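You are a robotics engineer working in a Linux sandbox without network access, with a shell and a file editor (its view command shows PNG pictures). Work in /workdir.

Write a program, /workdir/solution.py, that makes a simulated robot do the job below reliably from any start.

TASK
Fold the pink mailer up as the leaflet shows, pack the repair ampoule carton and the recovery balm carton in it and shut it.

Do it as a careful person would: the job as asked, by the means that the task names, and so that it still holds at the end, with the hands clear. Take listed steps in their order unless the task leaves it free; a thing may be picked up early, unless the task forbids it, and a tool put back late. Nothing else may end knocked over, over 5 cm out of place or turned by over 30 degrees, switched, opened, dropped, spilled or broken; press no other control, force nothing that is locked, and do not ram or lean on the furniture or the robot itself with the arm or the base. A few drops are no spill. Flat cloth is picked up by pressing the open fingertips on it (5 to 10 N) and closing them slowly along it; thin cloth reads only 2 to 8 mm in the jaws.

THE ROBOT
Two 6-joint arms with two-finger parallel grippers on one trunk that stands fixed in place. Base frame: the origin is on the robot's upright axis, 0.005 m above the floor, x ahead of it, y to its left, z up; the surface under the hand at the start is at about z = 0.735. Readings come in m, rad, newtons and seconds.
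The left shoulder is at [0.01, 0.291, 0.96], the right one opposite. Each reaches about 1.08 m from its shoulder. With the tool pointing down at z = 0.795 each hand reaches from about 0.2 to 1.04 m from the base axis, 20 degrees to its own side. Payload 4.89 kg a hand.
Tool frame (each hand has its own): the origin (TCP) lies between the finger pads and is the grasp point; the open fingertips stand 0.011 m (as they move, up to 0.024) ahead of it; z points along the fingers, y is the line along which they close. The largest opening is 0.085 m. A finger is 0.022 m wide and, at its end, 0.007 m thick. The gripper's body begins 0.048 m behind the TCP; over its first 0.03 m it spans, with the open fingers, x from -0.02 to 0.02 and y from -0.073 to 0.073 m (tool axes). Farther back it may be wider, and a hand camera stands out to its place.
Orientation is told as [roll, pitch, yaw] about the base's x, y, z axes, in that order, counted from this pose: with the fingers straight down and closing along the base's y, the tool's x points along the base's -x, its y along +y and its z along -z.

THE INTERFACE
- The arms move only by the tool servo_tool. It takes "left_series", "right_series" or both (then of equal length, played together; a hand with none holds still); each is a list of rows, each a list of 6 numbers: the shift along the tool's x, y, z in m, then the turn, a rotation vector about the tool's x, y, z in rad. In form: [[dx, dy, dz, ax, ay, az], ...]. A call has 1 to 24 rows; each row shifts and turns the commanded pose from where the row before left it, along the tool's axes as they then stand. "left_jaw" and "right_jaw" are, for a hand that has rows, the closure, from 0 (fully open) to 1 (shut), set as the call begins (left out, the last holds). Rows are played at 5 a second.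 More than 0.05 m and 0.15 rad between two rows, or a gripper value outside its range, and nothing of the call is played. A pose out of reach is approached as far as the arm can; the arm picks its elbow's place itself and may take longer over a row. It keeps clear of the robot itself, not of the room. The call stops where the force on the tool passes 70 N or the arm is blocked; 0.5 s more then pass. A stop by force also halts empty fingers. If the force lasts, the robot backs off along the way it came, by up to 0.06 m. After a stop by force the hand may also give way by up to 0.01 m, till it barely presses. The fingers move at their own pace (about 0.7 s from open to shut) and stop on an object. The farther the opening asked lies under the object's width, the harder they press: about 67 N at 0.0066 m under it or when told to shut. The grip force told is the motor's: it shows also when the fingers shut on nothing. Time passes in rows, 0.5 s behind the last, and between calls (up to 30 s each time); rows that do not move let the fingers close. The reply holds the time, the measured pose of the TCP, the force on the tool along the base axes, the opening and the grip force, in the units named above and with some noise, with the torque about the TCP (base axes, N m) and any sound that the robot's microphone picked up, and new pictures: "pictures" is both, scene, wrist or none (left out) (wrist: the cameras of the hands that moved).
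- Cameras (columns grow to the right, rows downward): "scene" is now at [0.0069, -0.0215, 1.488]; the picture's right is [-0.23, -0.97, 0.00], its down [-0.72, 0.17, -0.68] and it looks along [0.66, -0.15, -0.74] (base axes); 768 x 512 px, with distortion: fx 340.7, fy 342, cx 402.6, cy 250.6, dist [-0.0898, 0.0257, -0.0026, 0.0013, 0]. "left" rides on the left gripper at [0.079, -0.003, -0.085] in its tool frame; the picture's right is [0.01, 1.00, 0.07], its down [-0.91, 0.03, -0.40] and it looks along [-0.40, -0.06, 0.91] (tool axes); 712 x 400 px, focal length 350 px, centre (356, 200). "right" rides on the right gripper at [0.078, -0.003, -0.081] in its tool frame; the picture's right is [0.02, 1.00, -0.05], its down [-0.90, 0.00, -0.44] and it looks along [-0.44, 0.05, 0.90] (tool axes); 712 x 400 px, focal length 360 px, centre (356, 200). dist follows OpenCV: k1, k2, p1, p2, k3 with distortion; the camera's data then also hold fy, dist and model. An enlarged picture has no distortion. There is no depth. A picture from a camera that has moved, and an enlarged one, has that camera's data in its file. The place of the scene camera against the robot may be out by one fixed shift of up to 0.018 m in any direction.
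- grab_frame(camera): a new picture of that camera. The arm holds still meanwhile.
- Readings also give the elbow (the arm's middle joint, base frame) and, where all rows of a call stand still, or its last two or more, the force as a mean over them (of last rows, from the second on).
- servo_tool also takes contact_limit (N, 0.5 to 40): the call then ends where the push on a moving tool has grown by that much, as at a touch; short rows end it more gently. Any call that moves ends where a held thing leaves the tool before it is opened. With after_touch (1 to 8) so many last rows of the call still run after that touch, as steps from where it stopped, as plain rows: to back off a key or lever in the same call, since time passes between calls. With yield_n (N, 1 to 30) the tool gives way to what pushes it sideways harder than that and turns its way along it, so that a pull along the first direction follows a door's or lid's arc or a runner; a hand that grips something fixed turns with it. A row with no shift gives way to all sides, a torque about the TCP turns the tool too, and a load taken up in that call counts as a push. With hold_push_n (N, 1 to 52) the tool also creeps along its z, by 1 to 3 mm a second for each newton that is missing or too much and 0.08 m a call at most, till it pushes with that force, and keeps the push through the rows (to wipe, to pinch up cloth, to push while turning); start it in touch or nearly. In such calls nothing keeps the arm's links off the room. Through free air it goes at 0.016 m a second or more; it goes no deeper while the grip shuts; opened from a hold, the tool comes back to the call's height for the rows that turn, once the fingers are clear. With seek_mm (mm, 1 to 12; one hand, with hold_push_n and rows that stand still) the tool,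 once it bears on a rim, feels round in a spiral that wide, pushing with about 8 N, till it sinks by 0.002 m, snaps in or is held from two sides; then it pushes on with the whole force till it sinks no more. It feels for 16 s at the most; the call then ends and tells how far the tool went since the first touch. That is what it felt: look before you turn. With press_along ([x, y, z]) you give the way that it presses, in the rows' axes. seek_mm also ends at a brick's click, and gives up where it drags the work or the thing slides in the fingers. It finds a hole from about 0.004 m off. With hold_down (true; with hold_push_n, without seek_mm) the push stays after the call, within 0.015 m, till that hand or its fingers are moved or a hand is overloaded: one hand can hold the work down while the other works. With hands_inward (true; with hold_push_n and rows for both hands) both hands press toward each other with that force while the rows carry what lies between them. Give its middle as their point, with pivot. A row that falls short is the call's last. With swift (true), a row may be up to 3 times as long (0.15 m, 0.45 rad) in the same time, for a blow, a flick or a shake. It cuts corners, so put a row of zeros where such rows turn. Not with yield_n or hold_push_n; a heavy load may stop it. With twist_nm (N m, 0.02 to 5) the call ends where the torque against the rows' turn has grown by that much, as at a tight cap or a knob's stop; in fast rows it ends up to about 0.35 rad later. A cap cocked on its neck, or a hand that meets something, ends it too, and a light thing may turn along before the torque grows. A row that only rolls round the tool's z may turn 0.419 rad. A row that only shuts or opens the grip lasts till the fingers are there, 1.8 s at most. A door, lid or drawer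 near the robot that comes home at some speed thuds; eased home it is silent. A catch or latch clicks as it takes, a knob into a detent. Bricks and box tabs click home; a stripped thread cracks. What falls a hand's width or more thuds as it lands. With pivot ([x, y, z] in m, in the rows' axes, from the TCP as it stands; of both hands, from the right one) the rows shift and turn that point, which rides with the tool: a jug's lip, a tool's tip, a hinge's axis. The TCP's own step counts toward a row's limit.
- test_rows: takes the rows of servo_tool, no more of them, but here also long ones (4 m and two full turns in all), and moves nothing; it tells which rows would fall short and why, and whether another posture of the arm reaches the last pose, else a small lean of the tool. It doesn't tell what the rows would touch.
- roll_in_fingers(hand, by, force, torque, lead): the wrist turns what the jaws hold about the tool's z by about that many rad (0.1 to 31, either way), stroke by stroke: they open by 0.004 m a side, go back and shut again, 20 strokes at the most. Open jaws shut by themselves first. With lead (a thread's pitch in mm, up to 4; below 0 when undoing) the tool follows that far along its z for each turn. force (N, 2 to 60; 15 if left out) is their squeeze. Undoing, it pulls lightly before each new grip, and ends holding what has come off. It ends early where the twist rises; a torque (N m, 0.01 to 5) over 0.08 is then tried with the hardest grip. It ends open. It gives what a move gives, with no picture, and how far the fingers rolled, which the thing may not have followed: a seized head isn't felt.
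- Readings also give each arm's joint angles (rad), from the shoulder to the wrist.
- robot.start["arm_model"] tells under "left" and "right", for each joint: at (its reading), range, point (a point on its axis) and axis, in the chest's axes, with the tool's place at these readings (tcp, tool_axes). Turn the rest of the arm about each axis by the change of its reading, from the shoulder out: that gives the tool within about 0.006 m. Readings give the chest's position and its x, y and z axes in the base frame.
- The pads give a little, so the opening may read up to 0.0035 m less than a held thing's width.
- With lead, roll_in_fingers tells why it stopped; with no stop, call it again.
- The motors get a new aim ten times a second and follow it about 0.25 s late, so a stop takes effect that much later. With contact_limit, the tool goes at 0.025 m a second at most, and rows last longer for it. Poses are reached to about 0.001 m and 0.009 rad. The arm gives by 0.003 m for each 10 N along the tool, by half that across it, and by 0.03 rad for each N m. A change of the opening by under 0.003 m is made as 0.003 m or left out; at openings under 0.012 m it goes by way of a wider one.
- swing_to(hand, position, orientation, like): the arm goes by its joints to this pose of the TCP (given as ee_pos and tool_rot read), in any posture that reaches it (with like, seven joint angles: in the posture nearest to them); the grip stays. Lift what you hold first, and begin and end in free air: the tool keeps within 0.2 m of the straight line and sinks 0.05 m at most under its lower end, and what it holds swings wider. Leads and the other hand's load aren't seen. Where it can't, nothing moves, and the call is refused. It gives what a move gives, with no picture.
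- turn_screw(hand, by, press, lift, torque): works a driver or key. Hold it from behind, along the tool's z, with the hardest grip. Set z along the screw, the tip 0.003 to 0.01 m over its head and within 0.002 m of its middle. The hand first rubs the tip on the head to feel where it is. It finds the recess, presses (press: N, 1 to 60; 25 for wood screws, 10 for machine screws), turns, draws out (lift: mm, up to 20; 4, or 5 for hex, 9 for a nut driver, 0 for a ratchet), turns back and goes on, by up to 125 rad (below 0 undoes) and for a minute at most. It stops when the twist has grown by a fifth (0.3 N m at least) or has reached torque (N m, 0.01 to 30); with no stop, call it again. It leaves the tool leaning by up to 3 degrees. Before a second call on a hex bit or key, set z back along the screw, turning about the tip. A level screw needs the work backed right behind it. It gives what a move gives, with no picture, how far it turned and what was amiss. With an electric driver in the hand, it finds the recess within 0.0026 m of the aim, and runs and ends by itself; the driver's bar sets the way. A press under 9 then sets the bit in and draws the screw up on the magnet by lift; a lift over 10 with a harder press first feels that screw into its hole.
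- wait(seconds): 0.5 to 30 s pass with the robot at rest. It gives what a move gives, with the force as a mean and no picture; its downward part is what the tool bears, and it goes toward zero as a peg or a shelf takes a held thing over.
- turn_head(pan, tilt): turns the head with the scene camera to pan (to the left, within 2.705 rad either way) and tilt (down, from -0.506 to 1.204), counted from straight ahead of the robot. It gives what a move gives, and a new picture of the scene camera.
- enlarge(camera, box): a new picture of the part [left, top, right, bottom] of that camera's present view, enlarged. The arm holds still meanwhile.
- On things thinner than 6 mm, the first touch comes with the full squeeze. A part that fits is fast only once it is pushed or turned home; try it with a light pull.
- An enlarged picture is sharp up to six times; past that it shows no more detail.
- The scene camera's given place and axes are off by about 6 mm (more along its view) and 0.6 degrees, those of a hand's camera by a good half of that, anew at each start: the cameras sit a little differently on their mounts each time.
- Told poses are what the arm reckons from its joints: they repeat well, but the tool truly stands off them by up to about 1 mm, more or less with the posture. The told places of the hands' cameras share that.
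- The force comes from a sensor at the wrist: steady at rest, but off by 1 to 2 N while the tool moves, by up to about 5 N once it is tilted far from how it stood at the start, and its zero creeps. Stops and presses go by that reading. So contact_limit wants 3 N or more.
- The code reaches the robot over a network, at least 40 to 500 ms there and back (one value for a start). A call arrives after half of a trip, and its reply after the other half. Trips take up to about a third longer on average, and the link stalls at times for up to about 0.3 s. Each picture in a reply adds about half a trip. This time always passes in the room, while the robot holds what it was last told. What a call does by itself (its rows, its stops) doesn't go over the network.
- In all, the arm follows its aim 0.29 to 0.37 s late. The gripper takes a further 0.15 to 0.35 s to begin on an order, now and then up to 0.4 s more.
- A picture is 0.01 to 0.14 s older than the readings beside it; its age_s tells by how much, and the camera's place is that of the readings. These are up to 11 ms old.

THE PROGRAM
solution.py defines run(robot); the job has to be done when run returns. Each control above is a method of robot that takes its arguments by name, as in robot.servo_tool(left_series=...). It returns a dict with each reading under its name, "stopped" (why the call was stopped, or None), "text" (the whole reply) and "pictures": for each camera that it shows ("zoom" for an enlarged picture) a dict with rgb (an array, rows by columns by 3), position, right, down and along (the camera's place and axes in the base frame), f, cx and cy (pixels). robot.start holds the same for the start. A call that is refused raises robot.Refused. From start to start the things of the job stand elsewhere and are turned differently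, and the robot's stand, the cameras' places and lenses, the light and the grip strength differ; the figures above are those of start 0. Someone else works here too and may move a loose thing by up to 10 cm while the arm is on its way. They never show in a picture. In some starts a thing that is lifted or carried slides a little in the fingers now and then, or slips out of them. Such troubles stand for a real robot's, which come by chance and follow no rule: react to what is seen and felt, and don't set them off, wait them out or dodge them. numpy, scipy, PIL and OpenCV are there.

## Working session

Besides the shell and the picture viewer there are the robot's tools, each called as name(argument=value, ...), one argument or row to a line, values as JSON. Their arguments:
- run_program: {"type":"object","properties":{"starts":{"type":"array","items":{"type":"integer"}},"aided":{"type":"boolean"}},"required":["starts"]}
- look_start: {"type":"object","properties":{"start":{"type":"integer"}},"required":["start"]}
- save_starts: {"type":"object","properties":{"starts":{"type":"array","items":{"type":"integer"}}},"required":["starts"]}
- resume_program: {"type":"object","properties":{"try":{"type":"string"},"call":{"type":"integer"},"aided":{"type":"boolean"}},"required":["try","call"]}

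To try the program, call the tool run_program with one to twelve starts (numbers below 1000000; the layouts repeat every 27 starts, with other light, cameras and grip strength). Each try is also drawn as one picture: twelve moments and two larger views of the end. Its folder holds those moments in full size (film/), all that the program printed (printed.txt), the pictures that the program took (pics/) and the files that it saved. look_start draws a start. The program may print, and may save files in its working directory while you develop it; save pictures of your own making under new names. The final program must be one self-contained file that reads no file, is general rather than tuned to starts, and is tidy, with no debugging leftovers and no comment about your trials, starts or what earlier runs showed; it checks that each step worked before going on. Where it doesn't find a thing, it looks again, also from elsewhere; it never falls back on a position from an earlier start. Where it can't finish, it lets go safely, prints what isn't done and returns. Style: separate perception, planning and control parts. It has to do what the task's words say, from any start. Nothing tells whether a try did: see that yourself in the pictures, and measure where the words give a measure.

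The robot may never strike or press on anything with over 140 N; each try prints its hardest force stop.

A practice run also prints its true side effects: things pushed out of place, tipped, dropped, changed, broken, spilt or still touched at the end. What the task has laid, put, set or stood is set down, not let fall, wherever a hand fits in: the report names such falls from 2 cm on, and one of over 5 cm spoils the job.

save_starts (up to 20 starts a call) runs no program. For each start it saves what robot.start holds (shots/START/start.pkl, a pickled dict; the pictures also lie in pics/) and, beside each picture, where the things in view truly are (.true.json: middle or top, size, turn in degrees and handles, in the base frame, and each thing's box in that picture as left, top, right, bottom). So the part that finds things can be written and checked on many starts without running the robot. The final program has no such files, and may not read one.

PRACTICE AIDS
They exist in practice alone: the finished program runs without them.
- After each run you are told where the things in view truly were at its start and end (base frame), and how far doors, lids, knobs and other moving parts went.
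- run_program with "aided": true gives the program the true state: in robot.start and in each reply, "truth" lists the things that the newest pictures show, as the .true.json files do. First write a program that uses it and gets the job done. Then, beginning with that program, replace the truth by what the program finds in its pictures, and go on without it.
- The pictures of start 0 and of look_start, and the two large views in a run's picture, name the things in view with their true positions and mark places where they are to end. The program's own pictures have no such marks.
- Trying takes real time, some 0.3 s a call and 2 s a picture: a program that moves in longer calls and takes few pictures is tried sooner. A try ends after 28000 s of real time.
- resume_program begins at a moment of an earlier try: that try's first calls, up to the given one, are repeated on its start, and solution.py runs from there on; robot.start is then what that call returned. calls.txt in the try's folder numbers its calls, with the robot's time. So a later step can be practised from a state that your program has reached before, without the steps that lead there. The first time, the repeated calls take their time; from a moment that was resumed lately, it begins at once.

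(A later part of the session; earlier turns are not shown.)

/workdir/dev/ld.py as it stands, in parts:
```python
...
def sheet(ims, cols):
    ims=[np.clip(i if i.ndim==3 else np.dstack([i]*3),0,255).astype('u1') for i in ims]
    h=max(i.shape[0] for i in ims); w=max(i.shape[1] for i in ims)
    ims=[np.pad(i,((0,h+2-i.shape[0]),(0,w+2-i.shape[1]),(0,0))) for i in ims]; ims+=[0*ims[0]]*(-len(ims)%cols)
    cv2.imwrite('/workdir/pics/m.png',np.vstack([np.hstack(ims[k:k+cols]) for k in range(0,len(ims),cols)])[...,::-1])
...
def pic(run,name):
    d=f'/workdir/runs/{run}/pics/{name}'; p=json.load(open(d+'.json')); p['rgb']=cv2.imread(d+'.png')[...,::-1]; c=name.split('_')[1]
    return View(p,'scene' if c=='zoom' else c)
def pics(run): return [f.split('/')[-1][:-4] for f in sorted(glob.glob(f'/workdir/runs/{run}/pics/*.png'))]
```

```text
truly, parts that move: pink mailer right inner wall turns from 90 (shut) to 0 (open) degrees: 0 at the start, 0 to 102.8 on the way, 85.6 at the end; pink mailer right wall top turns from 90 (shut) to 0 (open) degrees: 0 at the start, 0 to 99.4 on the way, 93.7 at the end; pink mailer right outer wall turns from 90 (shut) to 0 (open) degrees: -0 at the start, -0 to 90.4 on the way, 89.6 at the end; pink mailer right front ear turns from 90 (shut) to 0 (open) degrees: -0 at the start, -0 to 143.9 on the way, 89.5 at the end; pink mailer right back ear turns from 90 (shut) to 0 (open) degrees: 0 at the start, 0 to 140.4 on the way, 89.5 at the end; pink mailer right lid wing turns from 90 (shut) to 0 (open) degrees: 0 at the start, -2.5 to 171.9 on the way, 95.7 at the end; pink mailer front wall turns from 90 (shut) to 0 (open) degrees: 0 at the start, -3.4 to 90.3 on the way, 89.2 at the end; pink mailer back wall turns from 90 (shut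) to 0 (open) degrees: -0 at the start, -0.6 to 103.1 on the way, 91.2 at the end
The mailer is folded, packed and shut.

start 120: the program ran to its end; ended at 692 s after 311 calls; force stops 0; side effects: none; picture: runs/097_start120/film.png
truly, at the start (base frame, m): pink mailer middle [0.714, -0.034, 0.737], turned -92.0 degrees; repair ampoule carton middle [0.754, 0.292, 0.745], turned -67.0 degrees; pink mailer inside top [0.718, -0.034, 0.738], turned -92.0 degrees; recovery balm carton middle [0.81, -0.308, 0.744], turned -63.0 degrees; pink mailer right front ear middle [0.627, -0.143, 0.737], turned to -0.0 degrees (shut 90.0, open 0.0); pink mailer right wall top middle [0.71, -0.191, 0.737], turned to 0.0 degrees (shut 90.0, open 0.0); pink mailer right inner wall middle [0.709, -0.226, 0.737], turned to 0.0 degrees (shut 90.0, open 0.0); pink mailer right outer wall middle [0.711, -0.157, 0.737], turned to -0.0 degrees (shut 90.0, open 0.0); pink mailer front wall middle [0.629, -0.032, 0.737], turned to 0.0 degrees (shut 90.0, open 0.0); pink mailer right back ear middle [0.795, -0.148, 0.737], turned to 0.0 degrees (shut 90.0, open 0.0); pink mailer left front ear middle [0.634, 0.079, 0.737], turned to -0.0 degrees (shut 90.0, open 0.0); pink mailer left inner wall middle [0.72, 0.157, 0.737], turned to 0.0 degrees (shut 90.0, open 0.0); pink mailer left wall top middle [0.719, 0.123, 0.737], turned to 0.0 degrees (shut 90.0, open 0.0); pink mailer back wall middle [0.8, -0.037, 0.737], turned to -0.0 degrees (shut 90.0, open 0.0); pink mailer left outer wall middle [0.718, 0.088, 0.737], turned to -0.0 degrees (shut 90.0, open 0.0); pink mailer right lid wing middle [0.881, -0.142, 0.737], turned to 0.0 degrees (shut 90.0,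 open 0.0)
truly, at the end (base frame, m): pink mailer middle [0.689, -0.025, 0.737], turned -86.0 degrees; pink mailer right wall top middle [0.696, -0.112, 0.8], turned to 91.1 degrees (shut 90.0, open 0.0); pink mailer left wall top middle [0.683, 0.063, 0.8], turned to 93.3 degrees (shut 90.0, open 0.0); pink mailer right front ear middle [0.665, -0.114, 0.767], turned to 89.5 degrees (shut 90.0, open 0.0); pink mailer left front ear middle [0.652, 0.061, 0.767], turned to 89.5 degrees (shut 90.0, open 0.0); pink mailer right outer wall middle [0.696, -0.115, 0.769], turned to 89.6 degrees (shut 90.0, open 0.0); pink mailer left outer wall middle [0.682, 0.066, 0.769], turned to 89.6 degrees (shut 90.0, open 0.0); pink mailer right inner wall middle [0.695, -0.108, 0.769], turned to 88.3 degrees (shut 90.0, open 0.0); pink mailer left inner wall middle [0.683, 0.059, 0.768], turned to 86.1 degrees (shut 90.0, open 0.0); pink mailer left lid wing middle [0.685, 0.053, 0.774], turned to 94.6 degrees (shut 90.0, open 0.0); pink mailer right lid wing middle [0.696, -0.101, 0.774], turned to 96.4 degrees (shut 90.0, open 0.0); pink mailer lid middle [0.689, -0.025, 0.797], turned to 91.4 degrees (shut 90.0, open 0.0); blue plug middle [0.876, -0.508, 0.741], turned 82.0 degrees; pink mailer front wall middle [0.635, -0.029, 0.768], turned to 89.3 degrees (shut 90.0, open 0.0); pink mailer tuck flap middle [0.638, -0.028, 0.767], turned to 88.2 degrees (shut 90.0, open 0.0); yellow plug middle [0.901, -0.492, 0.741], turned 83.0 degrees
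truly, parts that move: pink mailer right front ear turns from 90 (shut) to 0 (open) degrees: -0 at the start, -0 to 140.8 on the way, 89.5 at the end; pink mailer right wall top turns from 90 (shut) to 0 (open) degrees: 0 at the start, 0 to 99.3 on the way, 91.1 at the end; pink mailer right inner wall turns from 90 (shut) to 0 (open) degrees: 0 at the start, 0 to 109.1 on the way, 88.3 at the end; pink mailer right outer wall turns from 90 (shut) to 0 (open) degrees: -0 at the start, -0 to 90.4 on the way, 89.6 at the end; pink mailer front wall turns from 90 (shut) to 0 (open) degrees: 0 at the start, -3.3 to 90.1 on the way, 89.3 at the end; pink mailer right back ear turns from 90 (shut) to 0 (open) degrees: 0 at the start, 0 to 139.8 on the way, 89.5 at the end; pink mailer left front ear turns from 90 (shut) to 0 (open) degrees: -0 at the start, -0 to 144.6 on the way, 89.5 at the end; pink mailer left inner wall turns from 90 (shut) to 0 (open) degrees: 0 at the start, 0 to 110.2 on the way, 86.1 at the end
The mailer is folded, packed and shut.

start 123: the program ran to its end; ended at 672 s after 305 calls; force stops 0; side effects: none; picture: runs/097_start123/film.png
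truly, at the start (base frame, m): pink mailer middle [0.762, 0.089, 0.733], turned -64.0 degrees; repair ampoule carton middle [0.747, 0.401, 0.741], turned -80.0 degrees; pink mailer inside top [0.765, 0.091, 0.734], turned -64.0 degrees; recovery balm carton middle [0.867, -0.236, 0.741], turned -88.0 degrees; pink mailer left inner wall middle [0.677, 0.261, 0.733], turned to 0.0 degrees (shut 90.0, open 0.0); pink mailer left wall top middle [0.692, 0.23, 0.733], turned to 0.0 degrees (shut 90.0, open 0.0); pink mailer left front ear middle [0.637, 0.151, 0.733], turned to -0.0 degrees (shut 90.0, open 0.0); pink mailer left outer wall middle [0.707, 0.199, 0.733], turned to -0.0 degrees (shut 90.0, open 0.0); pink mailer left back ear middle [0.788, 0.226, 0.733], turned to 0.0 degrees (shut 90.0, open 0.0); pink mailer front wall middle [0.685, 0.051, 0.733], turned to 0.0 degrees (shut 90.0, open 0.0); pink mailer left lid wing middle [0.868, 0.256, 0.733], turned to 0.0 degrees (shut 90.0, open 0.0); pink mailer back wall middle [0.839, 0.127, 0.733], turned to -0.0 degrees (shut 90.0, open 0.0); pink mailer lid middle [0.914, 0.164, 0.733], turned to -0.0 degrees (shut 90.0, open 0.0); pink mailer right front ear middle [0.736, -0.048, 0.733], turned to -0.0 degrees (shut 90.0, open 0.0)
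truly, at the end (base frame, m): pink mailer middle [0.713, 0.016, 0.733], turned -77.0 degrees; pink mailer left wall top middle [0.693, 0.101, 0.796], turned to 93.0 degrees (shut 90.0, open 0.0); pink mailer right wall top middle [0.733, -0.07, 0.795], turned to 93.8 degrees (shut 90.0, open 0.0); pink mailer right front ear middle [0.703, -0.076, 0.763], turned to 89.5 degrees (shut 90.0, open 0.0); pink mailer left front ear middle [0.663, 0.094, 0.763], turned to 89.5 degrees (shut 90.0, open 0.0); pink mailer right outer wall middle [0.733, -0.073, 0.764], turned to 89.6 degrees (shut 90.0, open 0.0); pink mailer left outer wall middle [0.692, 0.104, 0.764], turned to 89.6 degrees (shut 90.0, open 0.0); pink mailer left inner wall middle [0.693, 0.097, 0.764], turned to 86.3 degrees (shut 90.0, open 0.0); pink mailer right inner wall middle [0.732, -0.066, 0.764], turned to 85.6 degrees (shut 90.0, open 0.0); pink mailer right lid wing middle [0.732, -0.059, 0.77], turned to 94.5 degrees (shut 90.0, open 0.0); pink mailer left lid wing middle [0.696, 0.091, 0.77], turned to 96.3 degrees (shut 90.0, open 0.0); blue plug middle [0.953, -0.416, 0.738], turned 94.0 degrees; yellow plug middle [0.976, -0.397, 0.738], turned 95.0 degrees; blue plug middle [0.957, -0.442, 0.738], turned 93.0 degrees; pink mailer lid middle [0.713, 0.016, 0.793], turned to 91.4 degrees (shut 90.0, open 0.0); red plug middle [0.999, -0.378, 0.738], turned -73.0 degrees
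truly, parts that move: pink mailer left inner wall turns from 90 (shut) to 0 (open) degrees: 0 at the start, 0 to 106.7 on the way, 86.3 at the end; pink mailer left wall top turns from 90 (shut) to 0 (open) degrees: 0 at the start, 0 to 99.5 on the way, 93 at the end; pink mailer left front ear turns from 90 (shut) to 0 (open) degrees: -0 at the start, -0 to 142.5 on the way, 89.5 at the end; pink mailer left outer wall turns from 90 (shut) to 0 (open) degrees: -0 at the start, -0 to 90.4 on the way, 89.6 at the end; pink mailer left back ear turns from 90 (shut) to 0 (open) degrees: 0 at the start, 0 to 143.6 on the way, 89.5 at the end; pink mailer front wall turns from 90 (shut) to 0 (open) degrees: 0 at the start, -3.1 to 90.5 on the way, 89.3 at the end; pink mailer left lid wing turns from 90 (shut) to 0 (open) degrees: 0 at the start, 0 to 172 on the way, 96.3 at the end; pink mailer back wall turns from 90 (shut) to 0 (open) degrees: -0 at the start, -0.5 to 102.5 on the way, 91.1 at the end
The mailer is folded, packed and shut.

start 128: the program ran to its end; ended at 663 s after 312 calls; force stops 0; side effects: none; picture: runs/097_start128/film.png
truly, at the start (base frame, m): pink mailer middle [0.763, -0.287, 0.736], turned -125.0 degrees; repair ampoule carton middle [0.841, 0.096, 0.744], turned -71.0 degrees; pink mailer inside top [0.767, -0.289, 0.738], turned -125.0 degrees; recovery balm carton middle [0.735, -0.548, 0.745], turned -113.0 degrees; pink mailer right inner wall middle [0.653, -0.444, 0.736], turned to 0.0 degrees (shut 90.0, open 0.0); pink mailer right front ear middle [0.631, -0.33, 0.736], turned to -0.0 degrees (shut 90.0, open 0.0); pink mailer right wall top middle [0.673, -0.416, 0.736], turned to 0.0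 degrees (shut 90.0, open 0.0); pink mailer right outer wall middle [0.693, -0.387, 0.736], turned to -0.0 degrees (shut 90.0, open 0.0); pink mailer right back ear middle [0.768, -0.426, 0.736], turned to 0.0 degrees (shut 90.0, open 0.0); pink mailer front wall middle [0.693, -0.238, 0.736], turned to 0.0 degrees (shut 90.0, open 0.0); pink mailer left front ear middle [0.758, -0.147, 0.736], turned to -0.0 degrees (shut 90.0, open 0.0)
truly, at the end (base frame, m): pink mailer middle [0.724, -0.196, 0.736], turned -88.0 degrees; repair ampoule carton middle [0.732, -0.163, 0.747], turned -88.0 degrees; pink mailer inside top [0.728, -0.196, 0.738], turned -88.0 degrees; pink mailer left wall top middle [0.721, -0.109, 0.799], turned to 93.2 degrees (shut 90.0, open 0.0); pink mailer right wall top middle [0.726, -0.284, 0.799], turned to 89.7 degrees (shut 90.0, open 0.0); pink mailer left front ear middle [0.691, -0.11, 0.767], turned to 89.5 degrees (shut 90.0, open 0.0); pink mailer left outer wall middle [0.721, -0.105, 0.768], turned to 89.6 degrees (shut 90.0, open 0.0); pink mailer right outer wall middle [0.726, -0.287, 0.768], turned to 89.6 degrees (shut 90.0, open 0.0); pink mailer left inner wall middle [0.721, -0.112, 0.768], turned to 86.1 degrees (shut 90.0, open 0.0); pink mailer left lid wing middle [0.722, -0.119, 0.774], turned to 94.5 degrees (shut 90.0, open 0.0); pink mailer right inner wall middle [0.726, -0.28, 0.768], turned to 89.6 degrees (shut 90.0, open 0.0); pink mailer right lid wing middle [0.727, -0.273, 0.774], turned to 96.4 degrees (shut 90.0, open 0.0); pink mailer right back ear middle [0.755, -0.283, 0.766], turned to 89.5 degrees (shut 90.0, open 0.0); blue plug middle [0.813, -0.73, 0.741], turned 73.0 degrees; yellow plug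 middle [0.841, -0.719, 0.741], turned 74.0 degrees; pink mailer lid middle [0.724, -0.196, 0.797], turned to 91.4 degrees (shut 90.0, open 0.0)
truly, parts that move: pink mailer right inner wall turns from 90 (shut) to 0 (open) degrees: 0 at the start, 0 to 110.3 on the way, 89.6 at the end; pink mailer right front ear turns from 90 (shut) to 0 (open) degrees: -0 at the start, -0 to 142.3 on the way, 89.5 at the end; pink mailer right wall top turns from 90 (shut) to 0 (open) degrees: 0 at the start, 0 to 99.4 on the way, 89.7 at the end; pink mailer right outer wall turns from 90 (shut) to 0 (open) degrees: -0 at the start, -0 to 90.3 on the way, 89.6 at the end; pink mailer right back ear turns from 90 (shut) to 0 (open) degrees: 0 at the start, 0 to 137.5 on the way, 89.5 at the end; pink mailer front wall turns from 90 (shut) to 0 (open) degrees: 0 at the start, -3 to 91.2 on the way, 89.2 at the end; pink mailer left front ear turns from 90 (shut) to 0 (open) degrees: -0 at the start, -0 to 145.5 on the way, 89.5 at the end; pink mailer left outer wall turns from 90 (shut) to 0 (open) degrees: -0 at the start, -0 to 90.4 on the way, 89.6 at the end
The mailer is folded, packed and shut.

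start 130: the program ran to its end; ended at 734 s after 306 calls; force stops 0; side effects: none; picture: runs/097_start130/film.png
truly, at the start (base frame, m): pink mailer middle [0.67, 0.197, 0.743], turned -59.0 degrees; repair ampoule carton middle [0.722, 0.498, 0.751], turned -59.0 degrees; pink mailer inside top [0.673, 0.199, 0.745], turned -59.0 degrees; recovery balm carton middle [0.855, -0.095, 0.75], turned -93.0 degrees; pink mailer left inner wall middle [0.572, 0.362, 0.743], turned to 0.0 degrees (shut 90.0, open 0.0); pink mailer left wall top middle [0.589, 0.333, 0.743], turned to 0.0 degrees (shut 90.0, open 0.0); pink mailer right front ear middle [0.654, 0.059, 0.743], turned to -0.0 degrees (shut 90.0, open 0.0); pink mailer right inner wall middle [0.767, 0.033, 0.743], turned to 0.0 degrees (shut 90.0, open 0.0); pink mailer left outer wall middle [0.607, 0.303, 0.743], turned to -0.0 degrees (shut 90.0, open 0.0); pink mailer right wall top middle [0.75, 0.062, 0.743], turned to 0.0 degrees (shut 90.0, open 0.0); pink mailer left back ear middle [0.685, 0.336, 0.743], turned to 0.0 degrees (shut 90.0, open 0.0); pink mailer right outer wall middle [0.732, 0.092, 0.743], turned to -0.0 degrees (shut 90.0, open 0.0); pink mailer left front ear middle [0.54, 0.25, 0.743], turned to -0.0 degrees (shut 90.0, open 0.0); pink mailer left lid wing middle [0.763, 0.372, 0.743], turned to 0.0 degrees (shut 90.0, open 0.0); pink mailer front wall middle [0.596, 0.154, 0.743], turned to 0.0 degrees (shut 90.0, open 0.0); pink mailer right back ear middle [0.799, 0.145, 0.743], turned to 0.0 degrees (shut 90.0, open 0.0)
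truly, at the end (base frame, m): pink mailer middle [0.644, 0.121, 0.743], turned -75.0 degrees; pink mailer right wall top middle [0.666, 0.036, 0.806], turned to 90.4 degrees (shut 90.0, open 0.0); pink mailer left wall top middle [0.621, 0.206, 0.806], turned to 91.9 degrees (shut 90.0, open 0.0); pink mailer right outer wall middle [0.667, 0.033, 0.775], turned to 89.6 degrees (shut 90.0, open 0.0); pink mailer right front ear middle [0.637, 0.028, 0.774], turned to 89.5 degrees (shut 90.0, open 0.0); pink mailer left front ear middle [0.592, 0.198, 0.774], turned to 89.5 degrees (shut 90.0, open 0.0); pink mailer left outer wall middle [0.62, 0.209, 0.775], turned to 89.6 degrees (shut 90.0, open 0.0); pink mailer right inner wall middle [0.665, 0.04, 0.775], turned to 88.9 degrees (shut 90.0, open 0.0); pink mailer right lid wing middle [0.664, 0.046, 0.783], turned to 95.8 degrees (shut 90.0, open 0.0); pink mailer left inner wall middle [0.622, 0.202, 0.775], turned to 87.5 degrees (shut 90.0, open 0.0); pink mailer left lid wing middle [0.624, 0.195, 0.783], turned to 95.7 degrees (shut 90.0, open 0.0); pink mailer lid middle [0.644, 0.121, 0.806], turned to 88.7 degrees (shut 90.0, open 0.0); blue plug middle [0.936, -0.286, 0.748], turned 99.0 degrees; pink mailer tuck flap middle [0.594, 0.108, 0.779], turned to 90.9 degrees (shut 90.0, open 0.0); pink mailer front wall middle [0.591, 0.107, 0.774], turned to 89.3 degrees (shut 90.0, open 0.0); blue plug middle [0.941, -0.311, 0.748], turned 97.0 degrees
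truly, parts that move: pink mailer left inner wall turns from 90 (shut) to 0 (open) degrees: 0 at the start, 0 to 108.2 on the way, 87.5 at the end; pink mailer left wall top turns from 90 (shut) to 0 (open) degrees: 0 at the start, 0 to 99.4 on the way, 91.9 at the end; pink mailer right front ear turns from 90 (shut) to 0 (open) degrees: -0 at the start, -0 to 144.4 on the way, 89.5 at the end; pink mailer right inner wall turns from 90 (shut) to 0 (open) degrees: 0 at the start, 0 to 109.4 on the way, 88.9 at the end; pink mailer left outer wall turns from 90 (shut) to 0 (open) degrees: -0 at the start, -0 to 90.4 on the way, 89.6 at the end; pink mailer right wall top turns from 90 (shut) to 0 (open) degrees: 0 at the start, 0 to 99.6 on the way, 90.4 at the end; pink mailer left back ear turns from 90 (shut) to 0 (open) degrees: 0 at the start, 0 to 143.2 on the way, 89.5 at the end; pink mailer right outer wall turns from 90 (shut) to 0 (open) degrees: -0 at the start, -0 to 90.4 on the way, 89.6 at the end
The mailer is folded, packed and shut.

start 132: the program ran to its end; ended at 778 s after 324 calls; force stops 0; side effects: none; picture: runs/097_start132/film.png
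truly, at the start (base frame, m): pink mailer middle [0.764, 0.175, 0.739], turned -71.0 degrees; repair ampoule carton middle [0.786, 0.491, 0.747], turned -97.0 degrees; pink mailer inside top [0.768, 0.176, 0.741], turned -71.0 degrees; recovery balm carton middle [0.901, -0.111, 0.748], turned -87.0 degrees; pink mailer right front ear middle [0.721, 0.043, 0.739], turned to -0.0 degrees (shut 90.0, open 0.0); pink mailer right inner wall middle [0.826, -0.006, 0.739], turned to 0.0 degrees (shut 90.0, open 0.0); pink mailer right wall top middle [0.815, 0.026, 0.739], turned to 0.0 degrees (shut 90.0, open 0.0); pink mailer left front ear middle [0.649, 0.253, 0.739], turned to -0.0 degrees (shut 90.0, open 0.0); pink mailer right outer wall middle [0.804, 0.059, 0.739], turned to -0.0 degrees (shut 90.0, open 0.0); pink mailer left inner wall middle [0.702, 0.356, 0.739], turned to 0.0 degrees (shut 90.0, open 0.0); pink mailer front wall middle [0.684, 0.147, 0.739], turned to 0.0 degrees (shut 90.0, open 0.0); pink mailer left wall top middle [0.713, 0.324, 0.739], turned to 0.0 degrees (shut 90.0, open 0.0); pink mailer left outer wall middle [0.725, 0.291, 0.739], turned to -0.0 degrees (shut 90.0, open 0.0); pink mailer right back ear middle [0.88, 0.097, 0.739], turned to 0.0 degrees (shut 90.0, open 0.0); pink mailer left back ear middle [0.808, 0.308, 0.739], turned to 0.0 degrees (shut 90.0, open 0.0)
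truly, at the end (base frame, m): pink mailer middle [0.703, 0.115, 0.739], turned -80.0 degrees; pink mailer right wall top middle [0.719, 0.028, 0.802], turned to 92.2 degrees (shut 90.0, open 0.0); pink mailer left wall top middle [0.688, 0.201, 0.802], turned to 89.9 degrees (shut 90.0, open 0.0); pink mailer right front ear middle [0.689, 0.023, 0.769], turned to 89.5 degrees (shut 90.0, open 0.0); pink mailer right outer wall middle [0.72, 0.025, 0.771], turned to 89.6 degrees (shut 90.0, open 0.0); pink mailer left front ear middle [0.658, 0.195, 0.769], turned to 89.5 degrees (shut 90.0, open 0.0); pink mailer left outer wall middle [0.687, 0.204, 0.771], turned to 89.6 degrees (shut 90.0, open 0.0); pink mailer right inner wall middle [0.718, 0.032, 0.771], turned to 87.1 degrees (shut 90.0, open 0.0); pink mailer right lid wing middle [0.718, 0.039, 0.777], turned to 96.5 degrees (shut 90.0, open 0.0); pink mailer left inner wall middle [0.688, 0.197, 0.771], turned to 89.5 degrees (shut 90.0, open 0.0); pink mailer left lid wing middle [0.691, 0.191, 0.777], turned to 95.2 degrees (shut 90.0, open 0.0); pink mailer lid middle [0.704, 0.115, 0.8], turned to 91.4 degrees (shut 90.0, open 0.0); blue plug middle [0.968, -0.291, 0.744], turned 96.0 degrees; pink mailer front wall middle [0.65, 0.105, 0.77], turned to 89.3 degrees (shut 90.0, open 0.0); pink mailer tuck flap middle [0.653, 0.105, 0.769], turned to 88.1 degrees (shut 90.0, open 0.0); blue plug middle [0.972, -0.317, 0.744], turned 95.0 degrees
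truly, parts that move: pink mailer right front ear turns from 90 (shut) to 0 (open) degrees: -0 at the start, -0 to 148 on the way, 89.5 at the end; pink mailer right inner wall turns from 90 (shut) to 0 (open) degrees: 0 at the start, 0 to 108.8 on the way, 87.1 at the end; pink mailer right wall top turns from 90 (shut) to 0 (open) degrees: 0 at the start, 0 to 99.6 on the way, 92.2 at the end; pink mailer left front ear turns from 90 (shut) to 0 (open) degrees: -0 at the start, -0 to 144.3 on the way, 89.5 at the end; pink mailer right outer wall turns from 90 (shut) to 0 (open) degrees: -0 at the start, -0 to 90.4 on the way, 89.6 at the end; pink mailer left inner wall turns from 90 (shut) to 0 (open) degrees: 0 at the start, 0 to 99.2 on the way, 89.5 at the end; pink mailer front wall turns from 90 (shut) to 0 (open) degrees: 0 at the start, -3.3 to 90.5 on the way, 89.3 at the end; pink mailer left wall top turns from 90 (shut) to 0 (open) degrees: 0 at the start, 0 to 99.3 on the way, 89.9 at the end
The mailer is folded, packed and shut.

start 133: the program ran to its end; ended at 735 s after 317 calls; force stops 0; side effects: none; picture: runs/097_start133/film.png
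truly, at the start (base frame, m): pink mailer middle [0.671, -0.233, 0.734], turned -129.0 degrees; repair ampoule carton middle [0.782, 0.079, 0.742], turned -95.0 degrees; pink mailer inside top [0.674, -0.235, 0.736], turned -129.0 degrees; recovery balm carton middle [0.637, -0.527, 0.743], turned -95.0 degrees; pink mailer right inner wall middle [0.551, -0.382, 0.734], turned to 0.0 degrees (shut 90.0, open 0.0); pink mailer right wall top middle [0.573, -0.355, 0.734], turned to 0.0 degrees (shut 90.0, open 0.0); pink mailer right outer wall middle [0.594, -0.328, 0.734], turned to -0.0 degrees (shut 90.0, open 0.0); pink mailer right back ear middle [0.667, -0.372, 0.734], turned to 0.0 degrees (shut 90.0, open 0.0); pink mailer right front ear middle [0.536, -0.266, 0.734], turned to -0.0 degrees (shut 90.0, open 0.0); pink mailer left front ear middle [0.676, -0.093, 0.734], turned to -0.0 degrees (shut 90.0, open 0.0); pink mailer right lid wing middle [0.739, -0.419, 0.734], turned to 0.0 degrees (shut 90.0, open 0.0); pink mailer front wall middle [0.605, -0.179, 0.734], turned to 0.0 degrees (shut 90.0, open 0.0); pink mailer left wall top middle [0.77, -0.11, 0.734], turned to 0.0 degrees (shut 90.0, open 0.0); pink mailer back wall middle [0.738, -0.286, 0.734], turned to -0.0 degrees (shut 90.0, open 0.0); pink mailer left inner wall middle [0.792, -0.084, 0.734], turned to 0.0 degrees (shut 90.0, open 0.0); pink mailer left outer wall middle [0.748, -0.137, 0.734], turned to -0.0 degrees (shut 90.0, open 0.0)
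truly, at the end (base frame, m): pink mailer middle [0.634, -0.183, 0.734], turned -89.0 degrees; repair ampoule carton middle [0.663, -0.171, 0.745], turned -179.0 degrees; pink mailer inside top [0.638, -0.183, 0.736], turned -89.0 degrees; pink mailer left wall top middle [0.632, -0.095, 0.798], turned to 87.5 degrees (shut 90.0, open 0.0); pink mailer right wall top middle [0.636, -0.271, 0.797], turned to 93.0 degrees (shut 90.0, open 0.0); pink mailer left front ear middle [0.602, -0.096, 0.765], turned to 89.5 degrees (shut 90.0, open 0.0); pink mailer left outer wall middle [0.632, -0.092, 0.766], turned to 89.6 degrees (shut 90.0, open 0.0); pink mailer right outer wall middle [0.636, -0.274, 0.766], turned to 89.6 degrees (shut 90.0, open 0.0); pink mailer left inner wall middle [0.632, -0.099, 0.767], turned to 91.8 degrees (shut 90.0, open 0.0); pink mailer right inner wall middle [0.636, -0.267, 0.766], turned to 86.4 degrees (shut 90.0, open 0.0); pink mailer left lid wing middle [0.634, -0.106, 0.772], turned to 95.7 degrees (shut 90.0, open 0.0); pink mailer right lid wing middle [0.637, -0.26, 0.772], turned to 95.4 degrees (shut 90.0, open 0.0); pink mailer right back ear middle [0.666, -0.27, 0.764], turned to 89.5 degrees (shut 90.0, open 0.0); blue plug middle [0.711, -0.73, 0.74], turned 75.0 degrees; yellow plug middle [0.739, -0.72, 0.74], turned 76.0 degrees; pink mailer lid middle [0.634, -0.183, 0.795], turned to 91.4 degrees (shut 90.0, open 0.0)
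truly, parts that move: pink mailer right inner wall turns from 90 (shut) to 0 (open) degrees: 0 at the start, 0 to 108.1 on the way, 86.4 at the end; pink mailer right wall top turns from 90 (shut) to 0 (open) degrees: 0 at the start, 0 to 99.5 on the way, 93 at the end; pink mailer right outer wall turns from 90 (shut) to 0 (open) degrees: -0 at the start, -0 to 90.4 on the way, 89.6 at the end; pink mailer right back ear turns from 90 (shut) to 0 (open) degrees: 0 at the start, 0 to 139.5 on the way, 89.5 at the end; pink mailer right front ear turns from 90 (shut) to 0 (open) degrees: -0 at the start, -0 to 144.1 on the way, 89.5 at the end; pink mailer left front ear turns from 90 (shut) to 0 (open) degrees: -0 at the start, -0 to 144.2 on the way, 89.5 at the end; pink mailer right lid wing turns from 90 (shut) to 0 (open) degrees: 0 at the start, -2.5 to 170.5 on the way, 95.4 at the end; pink mailer front wall turns from 90 (shut) to 0 (open) degrees: 0 at the start, -3.1 to 90.2 on the way, 89.3 at the end
The mailer is folded, packed and shut.

start 134: the program ran to its end; ended at 680 s after 315 calls; force stops 0; side effects: none; picture: runs/097_start134/film.png
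truly, at the start (base frame, m): pink mailer middle [0.705, 0.136, 0.75], turned -92.0 degrees; repair ampoule carton middle [0.641, 0.4, 0.757], turned -79.0 degrees; pink mailer inside top [0.709, 0.136, 0.751], turned -92.0 degrees; recovery balm carton middle [0.793, -0.174, 0.757], turned -89.0 degrees; pink mailer left front ear middle [0.624, 0.249, 0.75], turned to -0.0 degrees (shut 90.0, open 0.0); pink mailer left wall top middle [0.71, 0.293, 0.75], turned to 0.0 degrees (shut 90.0, open 0.0); pink mailer left inner wall middle [0.711, 0.327, 0.75], turned to 0.0 degrees (shut 90.0, open 0.0); pink mailer left outer wall middle [0.709, 0.258, 0.75], turned to -0.0 degrees (shut 90.0, open 0.0); pink mailer front wall middle [0.62, 0.138, 0.75], turned to 0.0 degrees (shut 90.0, open 0.0); pink mailer left back ear middle [0.792, 0.245, 0.75], turned to 0.0 degrees (shut 90.0, open 0.0); pink mailer right front ear middle [0.618, 0.027, 0.75], turned to -0.0 degrees (shut 90.0, open 0.0); pink mailer right inner wall middle [0.7, -0.056, 0.75], turned to 0.0 degrees (shut 90.0, open 0.0); pink mailer right wall top middle [0.701, -0.022, 0.75], turned to 0.0 degrees (shut 90.0, open 0.0); pink mailer right outer wall middle [0.702, 0.013, 0.75], turned to -0.0 degrees (shut 90.0, open 0.0); pink mailer back wall middle [0.791, 0.133, 0.75], turned to -0.0 degrees (shut 90.0, open 0.0); pink mailer right back ear middle [0.786, 0.022, 0.75], turned to 0.0 degrees (shut 90.0, open 0.0)
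truly, at the end (base frame, m): pink mailer middle [0.656, 0.074, 0.75], turned -87.0 degrees; pink mailer right wall top middle [0.661, -0.014, 0.813], turned to 92.2 degrees (shut 90.0, open 0.0); pink mailer left wall top middle [0.651, 0.161, 0.813], turned to 93.2 degrees (shut 90.0, open 0.0); pink mailer right front ear middle [0.63, -0.015, 0.78], turned to 89.5 degrees (shut 90.0, open 0.0); pink mailer right outer wall middle [0.661, -0.017, 0.782], turned to 89.6 degrees (shut 90.0, open 0.0); pink mailer left outer wall middle [0.651, 0.165, 0.782], turned to 89.6 degrees (shut 90.0, open 0.0); pink mailer right inner wall middle [0.661, -0.01, 0.782], turned to 87.2 degrees (shut 90.0, open 0.0); pink mailer left inner wall middle [0.651, 0.158, 0.781], turned to 86.1 degrees (shut 90.0, open 0.0); pink mailer right lid wing middle [0.661, -0.003, 0.788], turned to 96.0 degrees (shut 90.0, open 0.0); pink mailer left lid wing middle [0.652, 0.152, 0.788], turned to 93.9 degrees (shut 90.0, open 0.0); pink mailer lid middle [0.656, 0.074, 0.811], turned to 91.0 degrees (shut 90.0, open 0.0); pink mailer tuck flap middle [0.605, 0.071, 0.781], turned to 88.6 degrees (shut 90.0, open 0.0); pink mailer front wall middle [0.602, 0.071, 0.781], turned to 89.3 degrees (shut 90.0, open 0.0); pink mailer back wall middle [0.709, 0.077, 0.781], turned to 91.1 degrees (shut 90.0, open 0.0); red plug middle [0.974, -0.31, 0.754], turned -62.0 degrees; green plug middle [0.996, -0.29, 0.754], turned -72.0 degrees
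truly, parts that move: pink mailer left front ear turns from 90 (shut) to 0 (open) degrees: -0 at the start, -0 to 144.6 on the way, 89.5 at the end; pink mailer left wall top turns from 90 (shut) to 0 (open) degrees: 0 at the start, 0 to 99.3 on the way, 93.2 at the end; pink mailer left inner wall turns from 90 (shut) to 0 (open) degrees: 0 at the start, 0 to 109.8 on the way, 86.1 at the end; pink mailer left outer wall turns from 90 (shut) to 0 (open) degrees: -0 at the start, -0 to 90.4 on the way, 89.6 at the end; pink mailer front wall turns from 90 (shut) to 0 (open) degrees: 0 at the start, -3.3 to 91.2 on the way, 89.3 at the end; pink mailer left back ear turns from 90 (shut) to 0 (open) degrees: 0 at the start, 0 to 141.7 on the way, 89.5 at the end; pink mailer right front ear turns from 90 (shut) to 0 (open) degrees: -0 at the start, -0 to 144.4 on the way, 89.5 at the end; pink mailer right inner wall turns from 90 (shut) to 0 (open) degrees: 0 at the start, 0 to 108 on the way, 87.2 at the end
The mailer is folded, packed and shut.
```

```bash
cd /workdir/dev && python -c "
from ld import *
ims=[]
for s in (108, 111, 116, 120, 123, 128, 130, 132, 133, 134):
    r=f'097_start{s}'; p=pics(r); z=[n for n in p if 'zoom' in n]
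    for n in (z[-2], z[-1]):
        im=cv2.resize(np.ascontiguousarray(pic(r,n).rgb.astype('u1')),(450,300),interpolation=cv2.INTER_AREA)
        cv2.putText(im,str(s),(6,24),0,0.8,(0,0,0),2); ims.append(im)
sheet(ims,4)
"; cd /workdir; cmp solution.py dev/old/final_097.py && cmp solution.py runs/097_start130/solution.py && echo "solution.py = tested version"; grep -nE "open\(|pickle|truth|imwrite|start [0-9]|run [0-9]" solution.py; cat runs/097_start*/printed.txt | sort | uniq -c
```

```text
solution.py = tested version
     10 The mailer is folded, packed and shut.
```

View /workdir/pics/m.png

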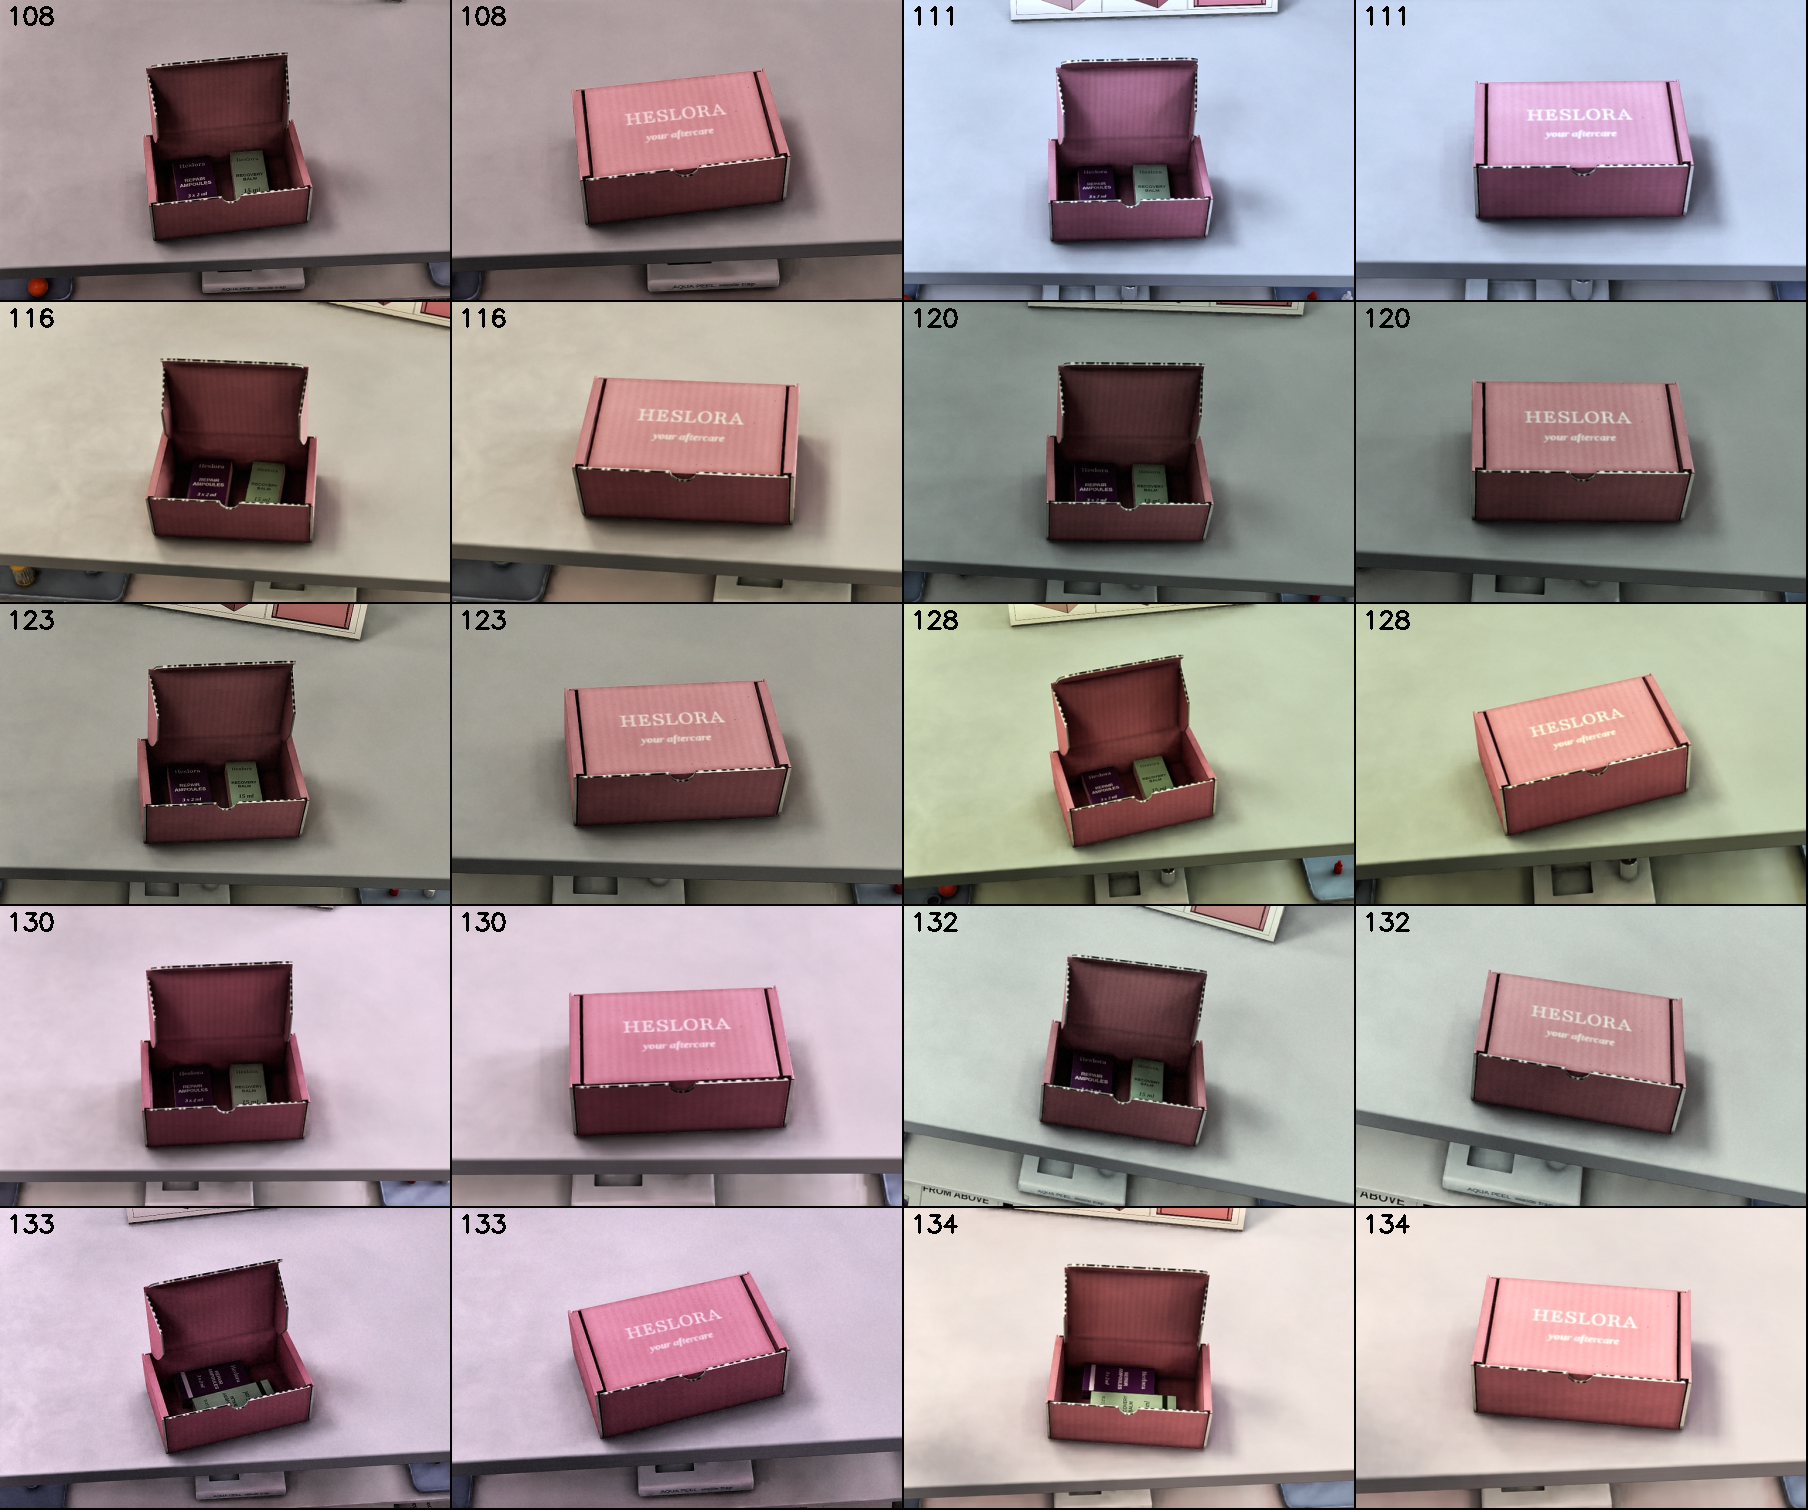

